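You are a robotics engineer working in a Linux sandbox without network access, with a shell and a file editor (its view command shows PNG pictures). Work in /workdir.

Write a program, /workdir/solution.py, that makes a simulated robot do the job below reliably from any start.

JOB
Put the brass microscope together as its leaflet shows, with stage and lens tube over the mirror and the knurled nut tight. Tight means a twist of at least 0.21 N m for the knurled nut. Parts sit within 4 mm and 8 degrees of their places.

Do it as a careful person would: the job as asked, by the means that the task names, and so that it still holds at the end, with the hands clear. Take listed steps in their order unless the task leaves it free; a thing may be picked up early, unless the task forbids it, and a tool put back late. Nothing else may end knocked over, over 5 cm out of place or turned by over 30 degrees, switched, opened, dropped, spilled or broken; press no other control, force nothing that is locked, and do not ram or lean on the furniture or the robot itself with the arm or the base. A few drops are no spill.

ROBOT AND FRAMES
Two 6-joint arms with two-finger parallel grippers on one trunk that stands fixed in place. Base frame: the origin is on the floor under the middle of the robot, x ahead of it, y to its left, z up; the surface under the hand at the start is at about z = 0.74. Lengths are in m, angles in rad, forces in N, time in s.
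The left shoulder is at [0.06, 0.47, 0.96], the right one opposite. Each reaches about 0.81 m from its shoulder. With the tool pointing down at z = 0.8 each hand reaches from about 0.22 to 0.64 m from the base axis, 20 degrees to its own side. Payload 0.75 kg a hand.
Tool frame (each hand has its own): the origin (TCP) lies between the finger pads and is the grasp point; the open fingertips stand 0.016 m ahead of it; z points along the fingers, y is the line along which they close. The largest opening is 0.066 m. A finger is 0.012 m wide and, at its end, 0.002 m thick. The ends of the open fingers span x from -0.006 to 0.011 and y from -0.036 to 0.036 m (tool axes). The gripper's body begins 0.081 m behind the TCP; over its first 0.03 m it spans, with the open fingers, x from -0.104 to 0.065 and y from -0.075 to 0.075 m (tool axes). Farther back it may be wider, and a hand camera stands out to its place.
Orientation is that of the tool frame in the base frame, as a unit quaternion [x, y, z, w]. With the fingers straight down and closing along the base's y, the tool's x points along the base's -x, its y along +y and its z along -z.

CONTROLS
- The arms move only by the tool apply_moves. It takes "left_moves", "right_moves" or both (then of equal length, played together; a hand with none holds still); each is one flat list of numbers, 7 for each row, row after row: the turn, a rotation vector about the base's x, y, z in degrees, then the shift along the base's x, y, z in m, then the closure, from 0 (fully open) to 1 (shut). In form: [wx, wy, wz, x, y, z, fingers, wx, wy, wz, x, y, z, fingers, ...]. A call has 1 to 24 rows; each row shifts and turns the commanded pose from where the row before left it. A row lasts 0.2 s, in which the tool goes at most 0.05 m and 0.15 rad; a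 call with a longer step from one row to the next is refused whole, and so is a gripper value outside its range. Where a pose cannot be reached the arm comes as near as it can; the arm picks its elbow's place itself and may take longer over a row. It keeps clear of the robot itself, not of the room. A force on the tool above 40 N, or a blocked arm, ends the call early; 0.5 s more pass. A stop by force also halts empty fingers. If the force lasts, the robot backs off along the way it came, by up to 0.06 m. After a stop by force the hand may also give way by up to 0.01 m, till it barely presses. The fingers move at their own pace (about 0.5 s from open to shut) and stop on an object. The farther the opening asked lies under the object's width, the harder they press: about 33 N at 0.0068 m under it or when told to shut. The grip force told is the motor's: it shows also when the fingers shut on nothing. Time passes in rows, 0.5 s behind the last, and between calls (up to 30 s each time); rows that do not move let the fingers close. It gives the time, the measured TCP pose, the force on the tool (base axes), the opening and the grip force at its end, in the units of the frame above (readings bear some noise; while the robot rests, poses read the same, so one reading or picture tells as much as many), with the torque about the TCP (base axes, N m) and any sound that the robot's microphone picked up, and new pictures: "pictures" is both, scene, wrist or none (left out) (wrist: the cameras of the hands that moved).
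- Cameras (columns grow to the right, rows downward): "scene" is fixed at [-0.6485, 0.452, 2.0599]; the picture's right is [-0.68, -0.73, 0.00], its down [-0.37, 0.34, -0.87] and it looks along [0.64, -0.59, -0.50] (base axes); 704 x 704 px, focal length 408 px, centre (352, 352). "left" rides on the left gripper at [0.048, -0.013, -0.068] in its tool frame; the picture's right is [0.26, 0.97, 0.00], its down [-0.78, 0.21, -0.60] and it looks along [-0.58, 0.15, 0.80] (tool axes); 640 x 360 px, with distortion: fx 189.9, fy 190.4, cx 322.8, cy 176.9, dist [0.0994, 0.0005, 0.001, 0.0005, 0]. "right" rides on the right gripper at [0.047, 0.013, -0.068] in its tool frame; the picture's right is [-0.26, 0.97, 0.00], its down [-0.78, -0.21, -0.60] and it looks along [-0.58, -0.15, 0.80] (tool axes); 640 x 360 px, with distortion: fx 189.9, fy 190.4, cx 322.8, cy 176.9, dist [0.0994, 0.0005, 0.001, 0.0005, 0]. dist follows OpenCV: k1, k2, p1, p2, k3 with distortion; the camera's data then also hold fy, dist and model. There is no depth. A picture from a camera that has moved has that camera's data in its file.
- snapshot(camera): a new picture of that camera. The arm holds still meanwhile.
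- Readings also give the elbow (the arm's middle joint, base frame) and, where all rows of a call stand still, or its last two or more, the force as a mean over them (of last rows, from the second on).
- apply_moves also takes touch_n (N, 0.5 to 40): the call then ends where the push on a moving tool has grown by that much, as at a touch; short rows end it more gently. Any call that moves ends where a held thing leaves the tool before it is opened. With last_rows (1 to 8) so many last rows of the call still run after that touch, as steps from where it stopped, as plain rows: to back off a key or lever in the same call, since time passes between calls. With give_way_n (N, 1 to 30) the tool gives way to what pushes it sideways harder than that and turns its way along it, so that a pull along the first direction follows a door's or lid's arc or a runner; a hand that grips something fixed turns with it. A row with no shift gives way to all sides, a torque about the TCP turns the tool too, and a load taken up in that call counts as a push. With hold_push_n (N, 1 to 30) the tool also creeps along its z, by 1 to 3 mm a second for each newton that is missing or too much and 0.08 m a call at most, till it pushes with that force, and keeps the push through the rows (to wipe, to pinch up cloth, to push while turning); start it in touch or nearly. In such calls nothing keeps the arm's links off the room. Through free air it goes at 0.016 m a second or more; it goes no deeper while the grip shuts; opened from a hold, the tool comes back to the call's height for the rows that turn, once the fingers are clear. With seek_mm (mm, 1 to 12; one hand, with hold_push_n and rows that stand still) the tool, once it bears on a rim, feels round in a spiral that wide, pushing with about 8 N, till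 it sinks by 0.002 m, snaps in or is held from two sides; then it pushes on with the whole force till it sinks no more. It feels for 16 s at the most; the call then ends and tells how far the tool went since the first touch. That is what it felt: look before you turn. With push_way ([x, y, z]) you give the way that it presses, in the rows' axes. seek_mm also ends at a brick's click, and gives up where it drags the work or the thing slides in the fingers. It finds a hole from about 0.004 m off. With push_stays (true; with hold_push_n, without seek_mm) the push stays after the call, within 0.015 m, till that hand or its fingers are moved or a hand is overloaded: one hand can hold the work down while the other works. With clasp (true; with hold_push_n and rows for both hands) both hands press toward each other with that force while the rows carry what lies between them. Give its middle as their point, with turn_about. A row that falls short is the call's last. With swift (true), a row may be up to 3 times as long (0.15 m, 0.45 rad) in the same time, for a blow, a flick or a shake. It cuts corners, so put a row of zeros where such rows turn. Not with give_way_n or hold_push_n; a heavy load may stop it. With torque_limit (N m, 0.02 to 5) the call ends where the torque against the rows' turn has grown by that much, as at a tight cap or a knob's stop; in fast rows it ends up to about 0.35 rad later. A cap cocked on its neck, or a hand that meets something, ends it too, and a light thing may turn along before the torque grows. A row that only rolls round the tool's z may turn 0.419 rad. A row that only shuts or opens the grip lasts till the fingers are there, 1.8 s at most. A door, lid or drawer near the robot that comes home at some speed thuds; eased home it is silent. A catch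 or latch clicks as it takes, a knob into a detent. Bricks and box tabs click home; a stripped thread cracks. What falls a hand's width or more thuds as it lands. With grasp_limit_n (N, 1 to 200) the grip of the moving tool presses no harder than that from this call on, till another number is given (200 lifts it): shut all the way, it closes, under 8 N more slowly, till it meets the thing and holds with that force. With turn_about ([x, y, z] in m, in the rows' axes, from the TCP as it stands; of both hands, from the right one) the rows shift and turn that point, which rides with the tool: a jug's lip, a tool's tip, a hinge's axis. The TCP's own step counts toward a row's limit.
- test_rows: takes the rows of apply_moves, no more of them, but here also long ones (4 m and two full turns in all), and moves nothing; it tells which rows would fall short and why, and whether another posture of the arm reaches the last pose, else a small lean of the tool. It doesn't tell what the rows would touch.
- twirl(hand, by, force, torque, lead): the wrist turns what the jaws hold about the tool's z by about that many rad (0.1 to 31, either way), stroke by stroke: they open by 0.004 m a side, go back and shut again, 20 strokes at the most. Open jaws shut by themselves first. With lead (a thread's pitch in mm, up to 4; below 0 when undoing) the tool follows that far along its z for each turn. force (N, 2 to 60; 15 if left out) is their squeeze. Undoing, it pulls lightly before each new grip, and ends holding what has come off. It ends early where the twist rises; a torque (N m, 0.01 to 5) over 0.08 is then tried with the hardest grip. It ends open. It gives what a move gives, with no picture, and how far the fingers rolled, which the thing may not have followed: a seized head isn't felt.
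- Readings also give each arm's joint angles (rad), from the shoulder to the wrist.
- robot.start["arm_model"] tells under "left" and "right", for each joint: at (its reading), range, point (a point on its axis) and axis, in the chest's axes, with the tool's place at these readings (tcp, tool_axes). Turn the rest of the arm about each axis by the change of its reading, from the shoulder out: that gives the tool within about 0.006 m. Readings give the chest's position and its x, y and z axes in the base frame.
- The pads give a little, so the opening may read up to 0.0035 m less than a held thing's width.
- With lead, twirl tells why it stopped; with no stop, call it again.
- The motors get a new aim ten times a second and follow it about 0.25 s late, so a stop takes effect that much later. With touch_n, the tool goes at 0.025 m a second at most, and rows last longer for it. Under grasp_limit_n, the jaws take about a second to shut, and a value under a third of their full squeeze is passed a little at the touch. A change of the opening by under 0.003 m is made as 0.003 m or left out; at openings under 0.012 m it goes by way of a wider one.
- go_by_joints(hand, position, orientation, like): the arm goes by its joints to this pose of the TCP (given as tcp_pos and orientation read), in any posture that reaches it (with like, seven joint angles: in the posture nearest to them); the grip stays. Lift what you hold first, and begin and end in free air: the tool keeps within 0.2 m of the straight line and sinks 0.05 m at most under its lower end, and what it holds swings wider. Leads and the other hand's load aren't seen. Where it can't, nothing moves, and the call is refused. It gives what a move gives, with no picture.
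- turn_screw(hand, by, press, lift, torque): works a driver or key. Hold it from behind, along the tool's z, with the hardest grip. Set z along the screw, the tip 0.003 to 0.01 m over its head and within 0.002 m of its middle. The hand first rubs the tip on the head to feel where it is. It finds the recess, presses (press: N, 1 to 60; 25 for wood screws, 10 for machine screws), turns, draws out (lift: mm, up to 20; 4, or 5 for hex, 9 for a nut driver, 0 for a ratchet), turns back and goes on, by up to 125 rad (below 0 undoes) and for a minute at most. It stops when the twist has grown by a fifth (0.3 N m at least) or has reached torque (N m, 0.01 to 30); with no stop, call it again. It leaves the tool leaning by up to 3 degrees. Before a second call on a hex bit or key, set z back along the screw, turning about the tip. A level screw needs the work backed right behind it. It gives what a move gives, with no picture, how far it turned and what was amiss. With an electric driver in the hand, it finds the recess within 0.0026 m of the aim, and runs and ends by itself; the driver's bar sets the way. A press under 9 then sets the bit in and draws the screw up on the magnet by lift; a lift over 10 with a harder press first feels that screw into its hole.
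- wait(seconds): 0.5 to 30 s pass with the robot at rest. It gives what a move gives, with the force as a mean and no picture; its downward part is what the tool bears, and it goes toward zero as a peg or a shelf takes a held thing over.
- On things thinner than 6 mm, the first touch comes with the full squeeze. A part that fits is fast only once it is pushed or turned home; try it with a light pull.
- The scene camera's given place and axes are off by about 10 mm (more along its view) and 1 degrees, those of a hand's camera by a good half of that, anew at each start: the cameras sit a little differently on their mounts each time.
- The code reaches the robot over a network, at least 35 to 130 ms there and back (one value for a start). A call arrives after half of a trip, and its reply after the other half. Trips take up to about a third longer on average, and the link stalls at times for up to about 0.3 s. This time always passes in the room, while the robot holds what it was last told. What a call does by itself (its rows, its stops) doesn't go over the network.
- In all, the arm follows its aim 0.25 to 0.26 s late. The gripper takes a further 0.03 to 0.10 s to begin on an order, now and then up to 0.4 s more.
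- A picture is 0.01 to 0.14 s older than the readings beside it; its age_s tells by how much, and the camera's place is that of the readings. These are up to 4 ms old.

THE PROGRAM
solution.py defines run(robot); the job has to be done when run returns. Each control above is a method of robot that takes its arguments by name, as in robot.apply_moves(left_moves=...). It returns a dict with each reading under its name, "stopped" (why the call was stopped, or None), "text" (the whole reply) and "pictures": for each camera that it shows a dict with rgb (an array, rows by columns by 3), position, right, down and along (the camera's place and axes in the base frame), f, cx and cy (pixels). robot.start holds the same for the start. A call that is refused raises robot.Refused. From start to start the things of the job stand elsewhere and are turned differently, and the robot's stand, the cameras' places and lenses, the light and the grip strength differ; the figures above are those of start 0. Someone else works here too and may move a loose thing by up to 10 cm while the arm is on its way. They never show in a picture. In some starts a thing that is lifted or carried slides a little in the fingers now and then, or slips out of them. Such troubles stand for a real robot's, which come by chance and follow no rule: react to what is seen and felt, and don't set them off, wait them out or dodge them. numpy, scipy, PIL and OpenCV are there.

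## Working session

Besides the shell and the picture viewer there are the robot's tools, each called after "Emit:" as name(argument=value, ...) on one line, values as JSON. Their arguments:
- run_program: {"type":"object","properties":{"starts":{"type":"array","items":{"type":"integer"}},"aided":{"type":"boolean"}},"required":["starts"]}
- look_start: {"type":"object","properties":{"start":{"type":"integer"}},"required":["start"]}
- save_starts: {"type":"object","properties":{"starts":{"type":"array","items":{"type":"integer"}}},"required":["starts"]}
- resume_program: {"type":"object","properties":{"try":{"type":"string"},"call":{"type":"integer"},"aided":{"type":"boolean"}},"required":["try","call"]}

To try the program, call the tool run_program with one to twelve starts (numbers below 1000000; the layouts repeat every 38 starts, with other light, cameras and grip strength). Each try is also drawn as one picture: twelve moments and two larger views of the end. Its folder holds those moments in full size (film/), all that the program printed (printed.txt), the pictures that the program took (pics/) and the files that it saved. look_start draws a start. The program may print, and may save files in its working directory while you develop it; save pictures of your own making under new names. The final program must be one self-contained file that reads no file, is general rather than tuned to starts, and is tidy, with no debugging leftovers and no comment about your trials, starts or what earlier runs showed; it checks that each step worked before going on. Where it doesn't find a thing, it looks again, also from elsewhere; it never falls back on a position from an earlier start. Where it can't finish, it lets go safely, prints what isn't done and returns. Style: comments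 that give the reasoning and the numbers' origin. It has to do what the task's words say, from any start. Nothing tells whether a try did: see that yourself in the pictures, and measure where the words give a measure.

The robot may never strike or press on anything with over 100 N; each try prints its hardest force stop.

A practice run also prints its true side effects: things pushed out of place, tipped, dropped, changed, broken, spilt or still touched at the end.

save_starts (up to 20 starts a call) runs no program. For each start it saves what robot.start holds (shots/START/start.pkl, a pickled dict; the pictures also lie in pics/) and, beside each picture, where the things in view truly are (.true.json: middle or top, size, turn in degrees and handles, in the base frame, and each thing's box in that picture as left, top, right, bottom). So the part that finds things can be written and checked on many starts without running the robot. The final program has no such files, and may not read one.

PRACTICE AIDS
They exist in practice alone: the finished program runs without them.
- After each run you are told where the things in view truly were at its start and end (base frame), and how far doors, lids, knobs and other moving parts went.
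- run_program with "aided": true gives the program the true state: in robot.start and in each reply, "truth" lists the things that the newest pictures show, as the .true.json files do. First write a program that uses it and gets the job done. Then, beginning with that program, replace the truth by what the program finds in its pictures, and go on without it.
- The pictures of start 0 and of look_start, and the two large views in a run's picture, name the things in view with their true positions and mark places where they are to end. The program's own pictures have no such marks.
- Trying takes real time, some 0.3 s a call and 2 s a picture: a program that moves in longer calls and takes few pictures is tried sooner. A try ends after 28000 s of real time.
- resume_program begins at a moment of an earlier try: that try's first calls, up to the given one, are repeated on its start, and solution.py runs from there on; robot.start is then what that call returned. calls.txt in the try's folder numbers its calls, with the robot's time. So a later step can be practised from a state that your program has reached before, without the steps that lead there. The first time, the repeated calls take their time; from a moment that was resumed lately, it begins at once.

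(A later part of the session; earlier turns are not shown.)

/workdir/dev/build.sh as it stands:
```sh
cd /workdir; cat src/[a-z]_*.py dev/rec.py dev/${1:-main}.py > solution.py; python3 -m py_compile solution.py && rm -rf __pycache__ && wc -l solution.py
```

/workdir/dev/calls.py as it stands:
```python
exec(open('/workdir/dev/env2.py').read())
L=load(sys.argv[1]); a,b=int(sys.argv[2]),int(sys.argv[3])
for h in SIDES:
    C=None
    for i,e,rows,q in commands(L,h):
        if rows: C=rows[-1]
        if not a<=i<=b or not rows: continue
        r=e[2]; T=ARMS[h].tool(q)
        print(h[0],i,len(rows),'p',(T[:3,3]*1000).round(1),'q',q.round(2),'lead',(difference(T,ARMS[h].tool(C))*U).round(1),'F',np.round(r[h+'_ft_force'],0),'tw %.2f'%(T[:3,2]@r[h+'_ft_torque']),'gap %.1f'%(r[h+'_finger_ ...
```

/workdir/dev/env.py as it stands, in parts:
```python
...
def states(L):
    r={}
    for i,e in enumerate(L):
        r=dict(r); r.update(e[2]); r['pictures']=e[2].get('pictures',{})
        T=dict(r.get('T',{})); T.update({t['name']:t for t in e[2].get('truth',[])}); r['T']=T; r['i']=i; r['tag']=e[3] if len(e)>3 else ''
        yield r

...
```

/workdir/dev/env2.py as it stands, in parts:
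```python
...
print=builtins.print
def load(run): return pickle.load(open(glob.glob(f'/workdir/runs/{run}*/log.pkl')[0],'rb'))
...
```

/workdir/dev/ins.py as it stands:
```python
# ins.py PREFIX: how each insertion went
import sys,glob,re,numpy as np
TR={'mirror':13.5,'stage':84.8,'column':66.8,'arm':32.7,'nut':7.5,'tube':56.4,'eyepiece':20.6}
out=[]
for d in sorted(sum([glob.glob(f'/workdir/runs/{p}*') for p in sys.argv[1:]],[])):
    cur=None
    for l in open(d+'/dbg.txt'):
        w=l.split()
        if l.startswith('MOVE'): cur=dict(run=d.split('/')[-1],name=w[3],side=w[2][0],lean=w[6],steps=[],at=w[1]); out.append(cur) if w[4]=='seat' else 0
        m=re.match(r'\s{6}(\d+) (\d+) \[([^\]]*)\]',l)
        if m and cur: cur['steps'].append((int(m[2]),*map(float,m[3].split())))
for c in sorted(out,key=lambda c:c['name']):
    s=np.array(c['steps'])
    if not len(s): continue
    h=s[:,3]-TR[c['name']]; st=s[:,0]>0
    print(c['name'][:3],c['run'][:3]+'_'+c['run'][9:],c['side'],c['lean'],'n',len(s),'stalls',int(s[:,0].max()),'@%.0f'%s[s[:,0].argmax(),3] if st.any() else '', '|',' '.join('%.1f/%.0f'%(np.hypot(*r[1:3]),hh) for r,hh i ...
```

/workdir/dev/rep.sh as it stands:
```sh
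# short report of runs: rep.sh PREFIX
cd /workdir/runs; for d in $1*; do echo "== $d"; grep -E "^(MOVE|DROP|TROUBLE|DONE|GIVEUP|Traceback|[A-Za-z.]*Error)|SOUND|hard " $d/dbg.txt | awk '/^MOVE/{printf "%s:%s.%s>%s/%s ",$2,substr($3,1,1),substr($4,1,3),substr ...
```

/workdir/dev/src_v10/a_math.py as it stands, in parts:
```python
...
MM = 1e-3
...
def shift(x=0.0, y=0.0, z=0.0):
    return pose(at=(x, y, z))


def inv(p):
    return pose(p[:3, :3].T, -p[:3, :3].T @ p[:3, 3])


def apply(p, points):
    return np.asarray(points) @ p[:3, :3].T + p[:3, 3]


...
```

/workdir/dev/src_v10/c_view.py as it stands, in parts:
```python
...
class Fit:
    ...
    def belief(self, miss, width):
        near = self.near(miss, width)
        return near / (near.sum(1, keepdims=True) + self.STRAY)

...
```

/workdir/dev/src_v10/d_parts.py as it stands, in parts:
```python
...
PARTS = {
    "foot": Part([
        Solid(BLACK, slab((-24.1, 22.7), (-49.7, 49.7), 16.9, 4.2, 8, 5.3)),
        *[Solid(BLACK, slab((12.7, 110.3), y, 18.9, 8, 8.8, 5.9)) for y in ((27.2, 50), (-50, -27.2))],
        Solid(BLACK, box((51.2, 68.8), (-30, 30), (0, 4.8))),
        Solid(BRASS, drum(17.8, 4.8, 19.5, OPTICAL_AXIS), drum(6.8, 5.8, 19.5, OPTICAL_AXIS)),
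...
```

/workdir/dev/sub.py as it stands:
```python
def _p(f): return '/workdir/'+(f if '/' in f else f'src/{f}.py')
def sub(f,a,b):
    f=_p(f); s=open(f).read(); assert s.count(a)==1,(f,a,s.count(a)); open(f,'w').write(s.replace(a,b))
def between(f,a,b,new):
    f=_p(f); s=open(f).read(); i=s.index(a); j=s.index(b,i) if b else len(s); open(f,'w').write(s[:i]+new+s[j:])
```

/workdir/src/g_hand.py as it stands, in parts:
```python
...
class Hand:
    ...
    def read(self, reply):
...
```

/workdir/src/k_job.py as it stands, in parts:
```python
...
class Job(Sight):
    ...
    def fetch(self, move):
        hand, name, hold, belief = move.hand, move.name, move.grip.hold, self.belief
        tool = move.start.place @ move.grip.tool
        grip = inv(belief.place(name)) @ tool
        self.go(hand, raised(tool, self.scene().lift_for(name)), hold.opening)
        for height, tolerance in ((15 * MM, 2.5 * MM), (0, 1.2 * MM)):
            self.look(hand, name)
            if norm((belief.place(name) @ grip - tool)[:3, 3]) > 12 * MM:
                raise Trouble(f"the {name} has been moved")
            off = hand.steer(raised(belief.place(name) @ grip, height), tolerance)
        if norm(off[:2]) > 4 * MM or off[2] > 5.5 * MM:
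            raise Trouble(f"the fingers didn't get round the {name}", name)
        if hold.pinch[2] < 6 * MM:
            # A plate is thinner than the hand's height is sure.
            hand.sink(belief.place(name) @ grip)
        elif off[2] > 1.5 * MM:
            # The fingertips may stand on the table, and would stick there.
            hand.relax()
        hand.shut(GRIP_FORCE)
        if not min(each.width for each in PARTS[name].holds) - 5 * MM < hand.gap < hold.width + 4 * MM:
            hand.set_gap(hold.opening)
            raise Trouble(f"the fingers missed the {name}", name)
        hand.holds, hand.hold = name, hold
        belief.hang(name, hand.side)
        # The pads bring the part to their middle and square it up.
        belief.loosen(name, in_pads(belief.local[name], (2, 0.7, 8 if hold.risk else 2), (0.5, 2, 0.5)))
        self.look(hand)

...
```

View /tmp/a.png

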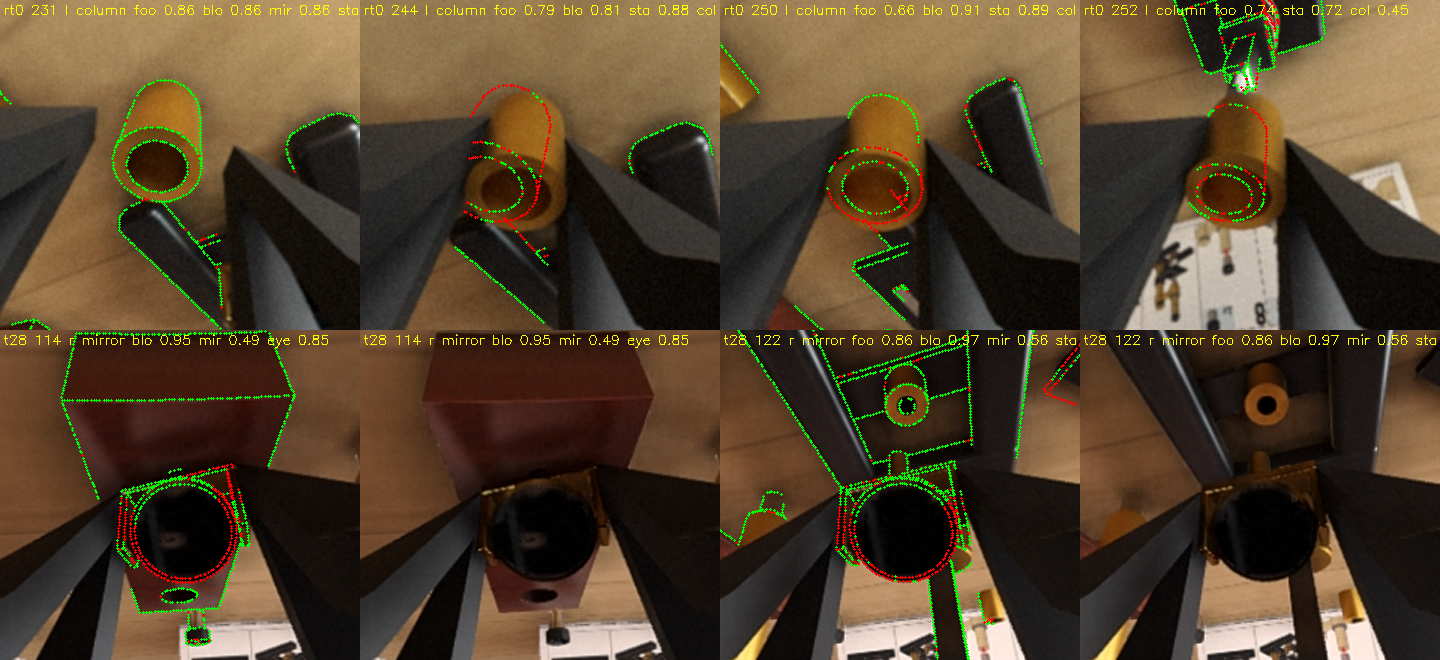

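```bash
cd /workdir; export OMP_NUM_THREADS=1 OPENBLAS_NUM_THREADS=1; python3 dev/calls.py 029_start0 231 245 | cut -c1-170; cat > /tmp/t.py <<'E'
exec(open('/workdir/dev/env2.py').read())
import os
for d in sorted(glob.glob('/workdir/runs/029*')+glob.glob('/workdir/runs/033*')):
    if not os.path.exists(d+'/states.pkl'): continue
    S=pickle.load(open(d+'/states.pkl','rb')); out=[]; last=None
    for i,side,gap,P,par,shown,T in S:
        h=[n for n in PARTS if par.get(n)==side]
        if h:
            n=h[0]; hold=min(PARTS[n].holds,key=lambda h:abs(h.width-gap*MM-0.5*MM)); y=apply(inv(P[side])@P[n],hold.pinch)[1]*1000
            if n!=last: out.append([n[:3]+side[0],y,y])
            out[-1][2]=y
        last=h[0] if h else None
    print(d[-11:],' '.join('%s %.1f>%.1f'%tuple(o) for o in out))
E
python3 /tmp/t.py | cut -c1-220
```

```text
l 231 1 p [400.9 183.7 779.7] q [ 0.7   0.55  1.77  0.01  0.73 -0.11] lead [ 0.2 -0.8  0.1  0.3 -4.3 -5.5] F [-2.  2.  2.] tw -0.00 gap 41.0 P  
l 232 2 p [401.5 181.  774.2] q [ 0.7   0.57  1.77  0.01  0.7  -0.1 ] lead [ 0.5 -0.4  0.3 -0.1 -2.3 -7. ] F [-1.  2.  2.] tw 0.08 gap 41.0   
l 233 2 p [399.4 178.2 768.1] q [ 0.71  0.58  1.77  0.01  0.69 -0.1 ] lead [ 0.7 -0.3  0.4  2.1  1.  -9. ] F [-4.  0.  8.] tw -0.10 gap 40.6   
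l 234 1 p [399.2 178.1 767.6] q [ 0.71  0.58  1.78  0.02  0.68 -0.1 ] lead [  1.   -0.1   0.5   3.7   3.9 -10.2] F [-3.  1.  8.] tw -0.08 gap 40.6   
l 235 1 p [398.6 178.3 765.7] q [ 0.71  0.58  1.77  0.02  0.68 -0.1 ] lead [ 1.1 -0.1  0.8  5.9  6.5 -9.7] F [-6.  0.  7.] tw -0.09 gap 40.6   
l 236 1 p [396.7 180.4 761.5] q [ 0.7   0.59  1.78  0.02  0.69 -0.11] lead [ 0.9 -0.8  1.2  9.8  7.1 -5.5] F [-8.  2.  6.] tw -0.06 gap 40.6   
l 237 4 p [396.7 181.9 762.5] q [ 0.7   0.59  1.78  0.02  0.69 -0.11] lead [-0.4 -2.5  1.6 16.8  3.6  8.1] F [-2. -3. -5.] tw -0.07 gap 40.2   
l 238 1 p [396.8 182.1 762.6] q [ 0.7   0.59  1.78  0.02  0.69 -0.11] lead [-0.7 -3.   1.8 20.1  3.6 10.2] F [-6. -3. -5.] tw -0.10 gap 40.2   
l 239 1 p [398.3 182.1 764.4] q [ 0.7   0.59  1.78  0.01  0.69 -0.09] lead [-1.  -3.1  1.2 18.9  3.6 10.5] F [-5. -2. -4.] tw -0.18 gap 40.2   
l 240 1 p [398.3 181.  764.8] q [ 0.7   0.58  1.78  0.02  0.67 -0.1 ] lead [-0.6 -2.9  1.2 18.9  4.7 11. ] F [-4. -4. -3.] tw -0.17 gap 40.2   
l 241 1 p [398.4 182.1 765.5] q [ 0.7   0.58  1.79  0.01  0.67 -0.1 ] lead [-0.5 -2.6  1.4 18.8  4.4 10.8] F [-2. -4. -5.] tw -0.16 gap 40.2   
l 242 2 p [407.5 190.1 768.7] q [ 0.68  0.57  1.79  0.    0.67 -0.1 ] lead [-0.4 -2.   0.3  9.7 -3.6  7.6] F [-2.  0.  0.] tw -0.06 gap 22.2   
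l 243 3 p [407.5 190.2 769. ] q [ 0.68  0.57  1.79  0.    0.67 -0.1 ] lead [-0.4 -2.1  0.3  9.7 -3.7  7.3] F [-2.  0. -0.] tw -0.03 gap 22.2   
l 244 1 p [407.5 190.1 769.1] q [ 0.68  0.57  1.79  0.    0.67 -0.1 ] lead [-0.4 -2.   0.3  9.7 -3.6  7.2] F [-3.  0. -0.] tw -0.07 gap 22.2 P  
l 245 2 p [408.2 190.6 772.3] q [ 0.68  0.56  1.79 -0.    0.68 -0.1 ] lead [-0.5 -2.   0.3  8.9 -4.   9.1] F [-1. -0. -4.] tw -0.02 gap 22.2   
/029_start0 fool 0.4>0.2 mirl 0.3>0.3 stal -78.8>-78.5 coll -9.3>0.3 arml 0.1>0.2 nutl 0.1>0.1 tubl 0.7>0.7 tubl 0.8>0.5 eyel 0.5>0.5
029_start11 armr 1.3>1.5 fool 0.5>0.6 mirl 0.3>0.2 stal -78.8>-78.6 coll 0.2>0.2 arml 0.2>0.2 nutl 0.2>0.2 tubl 0.1>0.2 eyel 0.2>0.2
029_start15 fool -0.0>0.1 fool 0.2>0.2 mirr 0.6>0.6 stal -79.1>-79.1 coll -0.1>-0.1 arml -0.3>-0.3 nutr 0.4>0.4 tubr 0.6>0.6 eyer 0.4>0.5
029_start16 fool -0.2>-0.0 fool -0.1>-0.1 mirr 0.7>0.9 stal -79.2>-79.2 colr -0.2>-0.2 arml -0.2>-0.3 nutr 0.8>0.9 tubl -0.1>-0.1 eyer -0.9>-1.1 eyer -1.1>-1.1 eyel 1.9>1.9
029_start18 fool 0.8>1.9 mirr 0.6>0.7 stal -78.7>-78.7 coll 0.0>0.0
029_start19 mirr -0.2>-0.2 mirl 0.3>0.3 stal 79.2>79.1 coll 0.2>0.2 arml 0.0>-0.0 nutr 0.1>0.1 nutl 0.0>0.0 nutl -0.0>-0.0 tubl -0.2>-0.2 eyel -0.1>0.1 eyel -0.1>-0.1
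029_start20 fool -0.2>-0.4 mirr -0.0>0.1 stal -0.2>-0.3 colr -0.2>0.1 arml -0.5>-0.3 arml -0.2>-0.3 nutr 0.3>0.2 tubr 0.3>0.4 eyer 0.3>0.3
029_start21 fool -0.4>-0.1 mirr -0.0>-0.4 stal -79.2>-78.9 coll 0.1>0.1 armr -8.0>-8.0 armr -8.1>-8.1
029_start32 tubl -0.5>-0.5 fool -0.4>-0.6 arml -0.4>-0.4 fool 0.1>-0.0 mirr 0.2>0.3 stal 21.3>21.3 stal -79.0>-79.0 colr 0.2>0.2 arml -0.2>-0.2 nutl -0.0>-0.0 tubl -0.1>-0.2 eyer 0.4>0.2
/029_start7 foor -0.0>-0.0 mirr -0.1>-0.1 star -80.3>-80.2 star 79.1>78.5 colr 0.2>0.2 arml 0.0>0.1 armr 0.1>0.1 nutr -0.0>-0.0 tubr -0.2>-0.1 eyer -0.1>-0.3
/029_start8 fool 0.0>0.4 mirl 0.1>-0.0 stal 79.0>78.7 colr -0.2>-0.0 arml -0.1>-0.3 nutl -0.4>-0.2 tubr -0.1>-0.0 eyer -0.2>-0.1 eyel 0.0>0.0
033_start16 fool 0.0>0.2 mirr 0.8>0.8 stal -79.2>-78.9 colr 0.9>0.9 arml -0.2>-0.3 nutr 0.8>0.9 nutr 0.6>0.6 tubl 0.1>-0.0 tubl -0.2>-0.2 eyer -0.8>-0.7 eyel -0.2>-0.2
033_start17 fool 0.8>1.3 mirr 0.4>0.6 stal 0.6>0.5 coll 0.7>0.6 arml 0.3>0.6 nutr 0.4>0.5 tubl 0.2>0.2 eyel 0.2>0.2 eyel 0.0>-1.9 eyer -0.9>-1.0 eyer 0.5>0.5
033_start18 fool 1.1>1.2 mirr -0.1>-0.1 stal -78.5>-78.6 coll 0.3>0.3 arml 0.2>0.3 nutl 0.2>0.2 tubr 0.3>0.4 eyel 0.3>0.2
033_start21 fool -0.2>-0.1 mirr 0.3>-0.0 stal -78.8>-78.7 eyel 0.6>0.6 coll 0.3>0.4 armr -0.1>-0.1 arml 0.3>0.1 nutl 0.4>0.3 tubr 0.0>0.0 eyel 0.2>0.3
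033_start28 fool 1.1>1.3 mirr 0.7>0.1 mirl 1.1>1.1 stal -78.1>-78.0 coll 0.8>0.8 arml 0.8>0.5 nutl 0.5>0.4 tubl 0.4>0.3 eyer 0.2>0.4
033_start29 fool -0.2>-0.0 mirr -0.7>0.1 stal 78.9>78.7 colr 0.4>0.3 arml -0.3>-0.3 nutl -0.1>-0.1 tubl -0.2>-0.2 eyer 0.2>0.0
033_start30 mirl 0.4>0.1 stal -78.9>-78.8 coll 0.2>0.1 arml 0.2>0.2 nutr 1.1>1.2 nutl 0.3>0.2 eyel 0.2>0.1 tubl -0.1>-0.1 eyel 0.2>0.0
033_start31 fool 0.5>0.4 mirr 0.4>0.4 stal -78.4>-78.5 colr 0.2>0.2 arml 0.3>0.3 arml 0.3>0.3 arml 0.2>0.1 nutr 0.2>0.2 tubr 0.2>0.3 eyer -0.1>0.0
033_start33 star 80.0>79.9 fool 0.1>0.1 mirr 0.8>0.7 star 79.8>79.7 coll 0.1>0.1 arml 0.2>0.2 nutr 0.7>0.7 tubr 0.2>0.2 eyer -0.0>0.1
033_start34 fool -0.1>0.1 mirr 0.7>0.7 stal -79.4>-79.4 coll -0.5>-0.5 arml -0.5>-0.5 nutl -0.3>-0.3 tubl -0.4>-0.6 eyel 0.0>-0.2
033_start35 fool -0.1>-0.3 fool -0.1>-0.0 fool -0.1>-0.2 mirr -0.8>-0.8 stal -78.7>-78.7 coll -0.0>0.0 arml -0.2>-0.2 nutl -0.1>-0.3 tubl -0.2>-0.2 eyel -0.1>-0.1
033_start37 fool 0.3>0.2 fool 1.4>1.8 tubl 0.3>0.3 mirr 0.4>0.4 stal 0.4>0.4 coll 0.3>0.3 arml 0.2>0.2 arml 0.3>0.2 nutl 0.1>0.2 tubl 0.1>-0.1 eyel 0.0>0.0
```

```bash
cd /workdir; python3 - <<'E'
exec(open('dev/sub.py').read())
sub('k_job',"""        # The pads bring the part to their middle and square it up.
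""","""        # The pads bring the part to their middle and square it up.
        belief.local[name] = shift(y=-apply(belief.local[name], hold.pinch)[1]) @ belief.local[name]
""")
E
sh dev/build.sh bias_test; du -sh runs; df -h /workdir | tail -1
```

```text
2607 solution.py
7.9G	runs
/dev/vda        252G   11G   72G  13% /
```

Emit:
run_program(starts=[35,16,1,2,3,4], aided=true)

```text
start 35: the program ran to its end; ended at 1228 s after 871 calls; force stops 0; side effects: none; picture: runs/038_start35/film.png
truly, at the start (base frame, m): swivel mirror middle [0.538, -0.067, 0.784], turned -55.0 degrees; microscope stage middle [0.392, 0.332, 0.749], turned 66.0 degrees; brass column middle [0.386, 0.188, 0.757], turned -33.0 degrees; microscope arm middle [0.644, 0.243, 0.752], turned -151.0 degrees; lens tube middle [0.331, 0.128, 0.795], turned 141.0 degrees; black eyepiece middle [0.376, 0.067, 0.756], turned -3.0 degrees; knurled nut middle [0.459, -0.118, 0.747], turned 155.0 degrees; green plug middle [0.319, -0.257, 0.747], turned 0.0 degrees; red plug middle [0.474, -0.247, 0.747], turned 0.0 degrees; yellow plug middle [0.369, -0.302, 0.747], turned 0.0 degrees; optics block middle [0.59, -0.047, 0.757], turned -70.0 degrees; blue plug middle [0.424, -0.307, 0.747], turned 0.0 degrees; microscope foot middle [0.513, 0.135, 0.814], turned -90.0 degrees
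truly, at the end (base frame, m): swivel mirror middle [0.453, 0.111, 0.77], turned -30.0 degrees; microscope stage middle [0.463, 0.129, 0.813], turned -30.0 degrees; brass column middle [0.483, 0.163, 0.839], turned 38.0 degrees; microscope arm middle [0.467, 0.136, 0.868], turned -30.0 degrees; lens tube middle [0.453, 0.111, 0.879], turned 148.0 degrees; black eyepiece middle [0.453, 0.112, 0.931], turned -126.0 degrees; knurled nut middle [0.483, 0.163, 0.881], turned 110.0 degrees; yellow plug middle [0.369, -0.302, 0.747], turned 0.0 degrees; green plug middle [0.319, -0.257, 0.747], turned 0.0 degrees; blue plug middle [0.424, -0.307, 0.747], turned 0.0 degrees; red plug middle [0.474, -0.247, 0.747], turned 0.0 degrees; telegraph set middle [0.622, -0.515, 0.813], turned -90.0 degrees
DONE 870

start 16: the program ran to its end; ended at 1194 s after 792 calls; force stops 0; side effects: none; picture: runs/038_start16/film.png
truly, at the start (base frame, m): swivel mirror middle [0.453, -0.133, 0.784], turned -51.0 degrees; microscope stage middle [0.306, 0.129, 0.749], turned -122.0 degrees; brass column middle [0.358, -0.196, 0.757], turned -149.0 degrees; microscope arm middle [0.464, 0.208, 0.752], turned -13.0 degrees; lens tube middle [0.599, 0.04, 0.795], turned -14.0 degrees; knurled nut middle [0.362, -0.1, 0.747], turned 96.0 degrees; microscope foot middle [0.463, 0.035, 0.814], turned -90.0 degrees; red plug middle [0.424, -0.347, 0.747], turned 0.0 degrees; green plug middle [0.269, -0.357, 0.747], turned 0.0 degrees; optics block middle [0.504, -0.111, 0.757], turned -66.0 degrees; yellow plug middle [0.319, -0.402, 0.747], turned 0.0 degrees; blue plug middle [0.374, -0.407, 0.747], turned 0.0 degrees; microscope leaflet middle [0.754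, 0.107, 0.873], turned -89.0 degrees
truly, at the end (base frame, m): swivel mirror middle [0.33, 0.024, 0.77], turned -75.0 degrees; microscope stage middle [0.349, 0.029, 0.813], turned -74.0 degrees; brass column middle [0.387, 0.04, 0.839], turned 153.0 degrees; microscope arm middle [0.357, 0.031, 0.868], turned -75.0 degrees; lens tube middle [0.33, 0.023, 0.879], turned -11.0 degrees; black eyepiece middle [0.33, 0.023, 0.931], turned 48.0 degrees; knurled nut middle [0.387, 0.04, 0.881], turned 22.0 degrees; yellow plug middle [0.319, -0.402, 0.747], turned 0.0 degrees; green plug middle [0.269, -0.357, 0.747], turned 0.0 degrees; blue plug middle [0.374, -0.407, 0.747], turned 0.0 degrees; red plug middle [0.424, -0.347, 0.747], turned 0.0 degrees; telegraph set middle [0.572, -0.615, 0.813], turned -90.0 degrees
DONE 791

start 1: the program ran to its end; ended at 1313 s after 1006 calls; force stops 0; side effects: none; picture: runs/038_start1/film.png
truly, at the start (base frame, m): swivel mirror middle [0.472, -0.093, 0.784], turned -96.0 degrees; microscope stage middle [0.316, 0.234, 0.749], turned 80.0 degrees; brass column middle [0.279, -0.148, 0.757], turned -2.0 degrees; microscope arm middle [0.509, 0.226, 0.752], turned -90.0 degrees; lens tube middle [0.261, 0.117, 0.795], turned 111.0 degrees; black eyepiece middle [0.312, -0.224, 0.756], turned -130.0 degrees; knurled nut middle [0.334, -0.007, 0.747], turned 139.0 degrees; microscope foot middle [0.463, 0.085, 0.814], turned -90.0 degrees; red plug middle [0.424, -0.297, 0.747], turned 0.0 degrees; optics block middle [0.524, -0.113, 0.757], turned -111.0 degrees; green plug middle [0.269, -0.307, 0.747], turned 0.0 degrees; blue plug middle [0.374, -0.357, 0.747], turned 0.0 degrees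; yellow plug middle [0.319, -0.352, 0.747], turned 0.0 degrees
truly, at the end (base frame, m): swivel mirror middle [0.344, 0.065, 0.77], turned -96.0 degrees; microscope stage middle [0.364, 0.064, 0.813], turned -95.0 degrees; brass column middle [0.404, 0.06, 0.839], turned 79.0 degrees; microscope arm middle [0.372, 0.063, 0.868], turned -96.0 degrees; lens tube middle [0.345, 0.065, 0.879], turned 106.0 degrees; black eyepiece middle [0.345, 0.065, 0.931], turned -49.0 degrees; knurled nut middle [0.404, 0.06, 0.881], turned 68.0 degrees; yellow plug middle [0.319, -0.352, 0.747], turned 0.0 degrees; blue plug middle [0.374, -0.357, 0.747], turned 0.0 degrees; green plug middle [0.269, -0.307, 0.747], turned 0.0 degrees; red plug middle [0.424, -0.297, 0.747], turned 0.0 degrees; telegraph set middle [0.572, -0.565, 0.813], turned -90.0 degrees
DONE 1006

start 2: the program ran to its end; ended at 1254 s after 957 calls; force stops 0; side effects: none; picture: runs/038_start2/film.png
truly, at the start (base frame, m): swivel mirror middle [0.43, -0.136, 0.784], turned -57.0 degrees; microscope stage middle [0.355, 0.299, 0.749], turned 134.0 degrees; brass column middle [0.398, 0.198, 0.757], turned -122.0 degrees; microscope arm middle [0.476, 0.268, 0.752], turned -146.0 degrees; lens tube middle [0.323, -0.162, 0.795], turned 64.0 degrees; black eyepiece middle [0.498, -0.006, 0.756], turned -49.0 degrees; knurled nut middle [0.26, 0.086, 0.747], turned -38.0 degrees; optics block middle [0.483, -0.119, 0.757], turned -72.0 degrees; microscope foot middle [0.413, 0.085, 0.814], turned -90.0 degrees; red plug middle [0.374, -0.297, 0.747], turned 0.0 degrees; green plug middle [0.219, -0.307, 0.747], turned 0.0 degrees; blue plug middle [0.324, -0.357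, 0.747], turned 0.0 degrees; yellow plug middle [0.269, -0.352, 0.747], turned 0.0 degrees; microscope leaflet middle [0.711, 0.052, 0.873], turned -97.0 degrees
truly, at the end (base frame, m): swivel mirror middle [0.341, 0.068, 0.77], turned -90.0 degrees; microscope stage middle [0.361, 0.068, 0.813], turned -91.0 degrees; brass column middle [0.401, 0.067, 0.839], turned -141.0 degrees; microscope arm middle [0.369, 0.067, 0.868], turned -91.0 degrees; lens tube middle [0.341, 0.068, 0.879], turned 27.0 degrees; black eyepiece middle [0.341, 0.068, 0.931], turned -39.0 degrees; knurled nut middle [0.401, 0.067, 0.881], turned 54.0 degrees; yellow plug middle [0.269, -0.352, 0.747], turned 0.0 degrees; blue plug middle [0.324, -0.357, 0.747], turned 0.0 degrees; green plug middle [0.219, -0.307, 0.747], turned 0.0 degrees; red plug middle [0.374, -0.297, 0.747], turned 0.0 degrees; telegraph set middle [0.522, -0.565, 0.813], turned -90.0 degrees
DONE 956

start 3: the program ran to its end; ended at 1244 s after 926 calls; force stops 0; side effects: none; picture: runs/038_start3/film.png
truly, at the start (base frame, m): swivel mirror middle [0.358, -0.083, 0.784], turned -56.0 degrees; microscope stage middle [0.436, 0.293, 0.749], turned 122.0 degrees; brass column middle [0.291, 0.135, 0.757], turned 97.0 degrees; microscope arm middle [0.553, 0.169, 0.752], turned 162.0 degrees; lens tube middle [0.279, -0.079, 0.795], turned -109.0 degrees; black eyepiece middle [0.282, 0.034, 0.756], turned -7.0 degrees; microscope foot middle [0.413, 0.135, 0.814], turned -90.0 degrees; optics block middle [0.411, -0.065, 0.757], turned -71.0 degrees; red plug middle [0.374, -0.247, 0.747], turned 0.0 degrees; green plug middle [0.219, -0.257, 0.747], turned 0.0 degrees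; blue plug middle [0.324, -0.307, 0.747], turned 0.0 degrees; yellow plug middle [0.269, -0.302, 0.747], turned 0.0 degrees; microscope leaflet middle [0.726, 0.034, 0.873], turned -97.0 degrees
truly, at the end (base frame, m): swivel mirror middle [0.351, 0.042, 0.77], turned -74.0 degrees; microscope stage middle [0.37, 0.047, 0.813], turned -75.0 degrees; brass column middle [0.408, 0.058, 0.839], turned 108.0 degrees; microscope arm middle [0.378, 0.049, 0.868], turned -75.0 degrees; lens tube middle [0.351, 0.042, 0.879], turned -102.0 degrees; black eyepiece middle [0.351, 0.042, 0.931], turned -136.0 degrees; knurled nut middle [0.408, 0.058, 0.881], turned 12.0 degrees; yellow plug middle [0.269, -0.302, 0.747], turned 0.0 degrees; blue plug middle [0.324, -0.307, 0.747], turned 0.0 degrees; green plug middle [0.219, -0.257, 0.747], turned 0.0 degrees; telegraph set middle [0.522, -0.515, 0.813], turned -90.0 degrees; red plug middle [0.374, -0.247, 0.747], turned 0.0 degrees
DONE 925

start 4: the program ran to its end; ended at 1348 s after 979 calls; force stops 0; side effects: none; picture: runs/038_start4/film.png
truly, at the start (base frame, m): swivel mirror middle [0.343, -0.178, 0.784], turned -77.0 degrees; microscope stage middle [0.456, 0.131, 0.749], turned 24.0 degrees; brass column middle [0.684, -0.216, 0.757], turned -25.0 degrees; microscope arm middle [0.367, -0.075, 0.752], turned 123.0 degrees; lens tube middle [0.524, -0.187, 0.795], turned -65.0 degrees; black eyepiece middle [0.397, -0.259, 0.756], turned 153.0 degrees; knurled nut middle [0.333, 0.14, 0.747], turned -53.0 degrees; optics block middle [0.399, -0.18, 0.757], turned -92.0 degrees; red plug middle [0.474, -0.397, 0.747], turned 0.0 degrees; green plug middle [0.319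, -0.407, 0.747], turned 0.0 degrees; blue plug middle [0.424, -0.457, 0.747], turned 0.0 degrees; yellow plug middle [0.369, -0.452, 0.747], turned 0.0 degrees; microscope foot middle [0.512, -0.015, 0.814], turned -90.0 degrees
truly, at the end (base frame, m): swivel mirror middle [0.369, -0.063, 0.77], turned -91.0 degrees; microscope stage middle [0.389, -0.064, 0.813], turned -92.0 degrees; brass column middle [0.428, -0.065, 0.839], turned 71.0 degrees; microscope arm middle [0.397, -0.064, 0.868], turned -93.0 degrees; lens tube middle [0.369, -0.062, 0.879], turned -45.0 degrees; black eyepiece middle [0.369, -0.062, 0.931], turned -179.0 degrees; knurled nut middle [0.429, -0.065, 0.881], turned -146.0 degrees; green plug middle [0.319, -0.407, 0.747], turned 0.0 degrees; yellow plug middle [0.369, -0.452, 0.747], turned 0.0 degrees; blue plug middle [0.424, -0.457, 0.747], turned 0.0 degrees; red plug middle [0.474, -0.397, 0.747], turned 0.0 degrees; optics block middle [0.398, -0.18, 0.757], turned -92.0 degrees
DONE 978
```

```bash
cd /workdir; export OMP_NUM_THREADS=1 OPENBLAS_NUM_THREADS=1; sh dev/rep.sh 038; grep -H -E "SLID|mirror turn" runs/038*/dbg.txt | cut -c1-200; python3 dev/ins.py 038 | awk '$8>=5' | cut -c1-60; grep -h " rub " runs/038*/dbg.txt | cut -c1-120 | head -70
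```

```text
== 038_start1
42:l.foo>t/15 89:r.mir>s/15 133:l.sta>s/5 198:r.col>s/25 266:l.arm>s/5 316:r.nut>s/25 666:l.tub>s/0 
  TROUBLE 859 the tube didn't go in
867:l.tub>s/0 939:r.eye>s/25 
  DONE 1006 cpu 63.020249391
== 038_start16
42:l.foo>t/25 93:r.mir>s/15 137:l.sta>s/10 
  TROUBLE 146 the stage isn't where it was [stage [0.349, 0.162, 0.749] -121 t0]
165:l.sta>s/15 221:r.col>s/15 275:l.arm>s/0 325:r.nut>s/15 675:l.tub>s/35 727:r.eye>s/25 
  DONE 791 cpu 68.595846292
== 038_start2
42:l.foo>t/5 79:r.mir>s/20 172:l.sta>s/5 233:l.col>s/0 289:l.nut>t/0 325:l.arm>s/0 381:l.nut>s/0 816:r.tub>s/25 868:r.eye>s/25 
  DONE 956 cpu 66.06321883
== 038_start3
42:l.foo>t/0 78:r.mir>s/15 146:l.mir>s/15 179:l.sta>s/0 245:l.col>s/0 305:l.arm>s/10 
  TROUBLE 327 the foot isn't where it was [foot [0.366, 0.045, 0.814] -75 t0]
343:l.arm>s/10 428:l.nut>s/20 805:l.tub>s/10 859:l.eye>s/25 
  DONE 925 cpu 70.371976082
== 038_start35
42:l.foo>t/20 84:l.foo>t/0 125:l.foo>t/0 154:r.mir>s/35 205:l.sta>s/0 265:l.col>s/0 323:l.arm>s/30 387:l.nut>s/45 721:l.tub>s/5 782:l.eye>s/10 
  DONE 870 cpu 79.042138556
== 038_start4
43:r.arm>t/0 79:r.foo>t/45 124:r.mir>s/15 206:l.sta>s/35 273:r.col>s/30 325:r.arm>s/0 384:l.nut>s/30 
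  TROUBLE 509 the fingers didn't get round the nut

  TROUBLE 590 the fingers didn't get round the nut
829:r.tub>s/0 881:r.eye>s/0 
  DONE 978 cpu 63.624678
runs/038_start1/dbg.txt:   SLID 907 tube 0.67 0.81 [0. 0. 0. 0. 0. 0.]
runs/038_start1/dbg.txt:   mirror turn 1006 0.021251622980703436 [mirror [0.344, 0.065, 0.77] -96 t0] [foot [0.362, 0.064, 0.814] -95 t0]
runs/038_start16/dbg.txt:   SLID 111 mirror 0.60 0.68 [0. 0. 0. 0. 0. 0.]
runs/038_start16/dbg.txt:   mirror turn 791 -1.314990379936091 [mirror [0.33, 0.024, 0.77] -75 t0] [foot [0.346, 0.028, 0.814] -74 t0]
runs/038_start2/dbg.txt:   mirror turn 956 0.8661542383999934 [mirror [0.341, 0.068, 0.77] -90 t0] [foot [0.358, 0.068, 0.814] -91 t0]
runs/038_start3/dbg.txt:   SLID 346 arm 0.68 0.86 [0. 0. 0. 0. 0. 0.]
runs/038_start3/dbg.txt:   SLID 826 tube 0.14 0.87 [ 1.28  0.45  0.68  4.68 -2.19 29.79]
runs/038_start3/dbg.txt:   mirror turn 925 1.9543064592699817 [mirror [0.351, 0.042, 0.77] -74 t0] [foot [0.367, 0.047, 0.814] -75 t0]
runs/038_start35/dbg.txt:   SLID 406 nut 0.62 0.73 [-0.23  6.13 -0.53 -1.16  0.8   5.95]
runs/038_start35/dbg.txt:   SLID 414 nut 0.73 0.82 [0. 0. 0. 0. 0. 0.]
runs/038_start35/dbg.txt:   mirror turn 870 1.0957133184868475 [mirror [0.453, 0.111, 0.77] -30 t0] [foot [0.461, 0.126, 0.814] -30 t0]
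runs/038_start4/dbg.txt:   mirror turn 978 1.9786234278410866 [mirror [0.369, -0.063, 0.77] -91 t0] [foot [0.386, -0.064, 0.814] -92 t0]
arm 038_2 l 0 n 12 stalls 5 @0 | 0.7/-1 0.7/-4 0.7/-7 2.1/-1
arm 038_3 l 10 n 23 stalls 17 @2 | 1.2/-2 1.3/-4 1.2/-8 1.3/
arm 038_35 l 30 n 20 stalls 8 @9 | 0.2/2 0.7/2 0.3/1 2.3/2 1
arm 038_4 r 0 n 11 stalls 5 @-0 | 0.4/1 0.3/-3 2.6/-13 1.3/-
col 038_1 r 25 n 22 stalls 7 @41 | 2.6/-1 0.8/-1 0.5/-1 0.5/
eye 038_2 r 25 n 13 stalls 9 @0 | 0.4/4 1.4/-0 1.7/-0 1.6/-0
eye 038_35 l 10 n 12 stalls 7 @2 | 1.1/1 0.8/-1 1.8/-1 2.1/-
eye 038_4 r 0 n 12 stalls 9 @0 | 0.1/-1 0.4/-1 0.7/-1 0.8/-1
mir 038_2 r 20 n 20 stalls 15 @7 | 0.9/0 1.6/1 2.3/1 3.1/1 3
mir 038_3 r 15 n 14 stalls 7 @5 | 0.7/3 3.0/3 3.0/3 3.3/3 0.
mir 038_35 r 35 n 8 stalls 5 @1 | 0.6/1 3.0/1 1.4/1 0.9/1 1.
mir 038_4 r 15 n 16 stalls 13 @2 | 1.0/1 1.4/1 2.3/1 2.4/1 2
nut 038_1 r 25 n 6 stalls 5 @1 | 1.3/-1 0.7/-0 0.9/-0 1.0/-0
nut 038_2 l 0 n 21 stalls 17 @1 | 1.5/4 1.2/2 1.1/1 1.0/1 0.
nut 038_3 l 20 n 16 stalls 13 @1 | 1.2/2 1.1/1 1.5/1 1.5/1 1
nut 038_35 l 45 n 10 stalls 7 @1 | 0.5/1 2.1/1 2.5/1 2.4/1 2
nut 038_4 l 30 n 12 stalls 11 @1 | 0.8/0 1.9/0 2.1/0 2.2/0 1
sta 038_3 l 0 n 26 stalls 7 @59 | 1.0/-5 1.4/-8 0.5/-8 1.0/-
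tub 038_1 l 0 n 64 stalls 35 @3 | 0.8/0 1.0/-2 0.6/-7 0.8/-9
tub 038_1 l 0 n 41 stalls 7 @28 | 1.2/1 0.9/-2 0.6/-2 0.5/-3
tub 038_35 l 5 n 13 stalls 7 @2 | 1.9/-4 0.9/-11 1.5/-19 1.5
       rub 242 1.0 [2.5 2.5] [1.51 0.38] [-0.55  0.89 50.13]
       rub 248 1.4 [2.25 2.81] [2.82 1.66] [ 2.23 -6.4  43.58]
       rub 357 1.0 [2.5 2.5] [0.28 0.05] [-0.69  1.15  1.05]
       rub 705 1.0 [2.5 2.5] [1.4  0.04] [-1.7  -1.26 39.17]
       rub 735 1.0 [2.3  3.68] [0.26 0.07] [-0.29 -1.09  4.37]
       rub 743 1.4 [3.37 4.85] [0.83 0.25] [-0.16 -0.48  4.23]
       rub 751 1.8 [3.65 6.12] [0.58 0.21] [ 0.06 -0.95  4.33]
       rub 759 2.2 [4.26 7.62] [1.78 0.67] [ 0.57 -0.13  3.93]
       rub 768 2.6 [4.47 8.38] [1.93 1.01] [-0.67 -0.16  4.51]
       rub 776 3.0 [4.8 9. ] [3.24 1.26] [0.4  0.52 4.11]
       rub 784 3.4 [4.69 9.  ] [2.34 0.84] [0.78 0.39 3.95]
       rub 792 3.8 [5.22 9.  ] [2.06 0.85] [0.74 0.19 3.46]
       rub 800 0.2 [6.09 9.  ] [1.01 0.25] [0.7  0.01 3.43]
       rub 809 0.6 [5.68 9.  ] [1.05 0.38] [ 0.85 -0.41  4.  ]
       rub 817 1.0 [5.46 9.  ] [0.94 0.37] [ 0.27 -0.54  3.79]
       rub 825 1.4 [5.48 9.  ] [1.11 0.31] [ 0.54 -0.64  3.69]
       rub 833 1.8 [5.63 9.  ] [1.43 0.37] [-0.18 -0.89  3.44]
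       rub 841 2.2 [5.81 9.  ] [1.69 0.48] [ 0.75 -0.32  3.61]
       rub 850 2.6 [6.07 9.  ] [1.65 0.42] [ 0.53 -0.36  3.87]
       rub 858 3.0 [6.54 9.  ] [2.29 0.77] [-0.35 -0.64  3.5 ]
       rub 893 1.0 [2.5 2.5] [1.9  0.28] [ 0.41  0.09 38.94]
       rub 900 1.4 [2.05 3.56] [0.41 0.14] [-0.11 -0.79 31.88]
       rub 930 1.0 [2.54 4.89] [0.5  0.15] [1.5  0.56 1.58]
       rub 120 1.0 [2.5 2.5] [1.41 0.08] [ 0.57  1.27 14.07]
       rub 128 1.4 [2.29 3.66] [0.93 0.16] [-1.24 -1.5  14.29]
       rub 136 1.8 [2.53 4.98] [1.76 0.38] [-0.44 -0.91 14.4 ]
       rub 144 2.2 [2.55 5.69] [2.8  0.65] [-2.36 -1.81 14.76]
       rub 153 2.6 [2.25 6.47] [2.05 0.78] [ 0.71  1.62 14.1 ]
       rub 160 3.0 [2.53 7.38] [2.15 1.27] [ 2.33 -0.87  9.55]
       rub 371 1.0 [2.5 2.5] [1.18 0.27] [ 2.2  -0.52  6.15]
       rub 427 1.0 [2.5 2.5] [1.16 0.1 ] [ 2.11 -1.97  7.93]
       rub 435 1.4 [2.42 3.65] [1.07 0.22] [0.02 0.25 7.77]
       rub 443 1.8 [2.58 4.94] [1.33 0.25] [0.65 0.2  8.07]
       rub 451 2.2 [2.82 6.42] [1.77 0.28] [0.46 0.88 7.82]
       rub 460 2.6 [3.03 8.08] [2.39 0.53] [ 1.41 -0.9   8.03]
       rub 468 3.0 [3.14 9.  ] [2.95 0.7 ] [-0.11 -0.27  7.96]
       rub 476 3.4 [3.16 9.  ] [2.82 1.76] [-2.55 -1.04  0.95]
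       rub 910 1.0 [2.5 2.5] [1.43 0.29] [-1.34  0.84 20.35]
       rub 918 1.4 [2.29 3.55] [1.78 0.51] [ 1.24 -0.28 20.42]
       rub 922 1.8 [2.09 4.  ] [0.3  0.35] [ 2.67 -0.15  3.68]
       rub 123 1.0 [2.5 2.5] [1.12 0.45] [-0.36  0.91 16.19]
       rub 131 1.4 [2.44 2.78] [0.38 0.12] [-0.89  1.11 16.31]
       rub 216 1.0 [2.5 2.5] [0.56 0.51] [-1.05  1.95 70.37]
       rub 222 1.4 [2.72 2.74] [0.36 0.13] [ 1.13 -0.92 60.96]
       rub 371 1.0 [2.5 2.5] [0.31 0.08] [-0.94 -0.46 18.26]
       rub 379 1.4 [2.84 3.66] [0.32 0.16] [-0.92 -0.22 18.34]
       rub 387 1.8 [3.38 4.98] [1.27 1.04] [ 0.94 -0.13 18.18]
       rub 395 2.2 [3.65 5.36] [1.94 1.01] [ 0.82  0.66 18.41]
       rub 404 2.6 [3.78 5.95] [1.67 0.8 ] [ 0.45  0.85 18.31]
       rub 412 3.0 [4.24 6.85] [1.4  0.69] [-0.15 -0.36 17.65]
       rub 418 3.4 [5.04 8.01] [3.23 2.15] [-1.78 -4.08  4.72]
       rub 470 1.0 [2.5 2.5] [0.25 0.05] [0.74 0.72 7.7 ]
       rub 478 1.4 [3.58 3.68] [1.41 0.17] [0.09 0.62 7.93]
       rub 486 1.8 [3.57 4.99] [2.22 0.49] [-0.83  0.49  7.96]
       rub 494 2.2 [3.36 5.65] [2.36 0.61] [1.01 1.36 8.04]
       rub 503 2.6 [3.28 6.44] [2.18 1.08] [-0.48 -1.43  0.8 ]
       rub 195 1.0 [2.5 2.5] [2.02 0.14] [ 3.49 -0.77  8.33]
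       rub 368 1.0 [2.5 2.5] [1.45 0.13] [ 0.26  0.66 13.17]
       rub 373 1.4 [2.28 3.64] [0.46 0.28] [ 0.07  0.69 10.75]
       rub 430 1.0 [2.5 2.5] [0.27 0.08] [ 1.69 -0.54  8.1 ]
       rub 436 1.4 [3.57 3.66] [2.48 0.41] [-3.3  -0.31  3.58]
       rub 767 1.0 [2.5 2.5] [1.49 0.66] [-1.27 -0.83 21.16]
       rub 773 1.4 [2.25 2.67] [1.49 0.47] [ 2.4  -1.61  2.15]
       rub 832 1.0 [2.5 2.5] [0.67 0.28] [ 0.42  0.05 19.84]
       rub 838 1.4 [2.67 3.56] [2.07 0.99] [ 0.62 -4.12 10.04]
       rub 164 1.0 [2.5 2.5] [0.39 0.1 ] [-1.45 -0.67 14.64]
       rub 172 1.4 [2.81 3.65] [1.14 0.39] [-0.06  0.17 14.52]
       rub 180 1.8 [2.93 4.15] [0.87 0.33] [ 0.2  -0.57 14.53]
       rub 188 2.2 [3.4  4.88] [1.57 0.42] [ 1.08 -0.07 14.49]
       rub 196 2.6 [3.71 5.77] [1.44 1.22] [ 3.07 -0.47  8.1 ]
```

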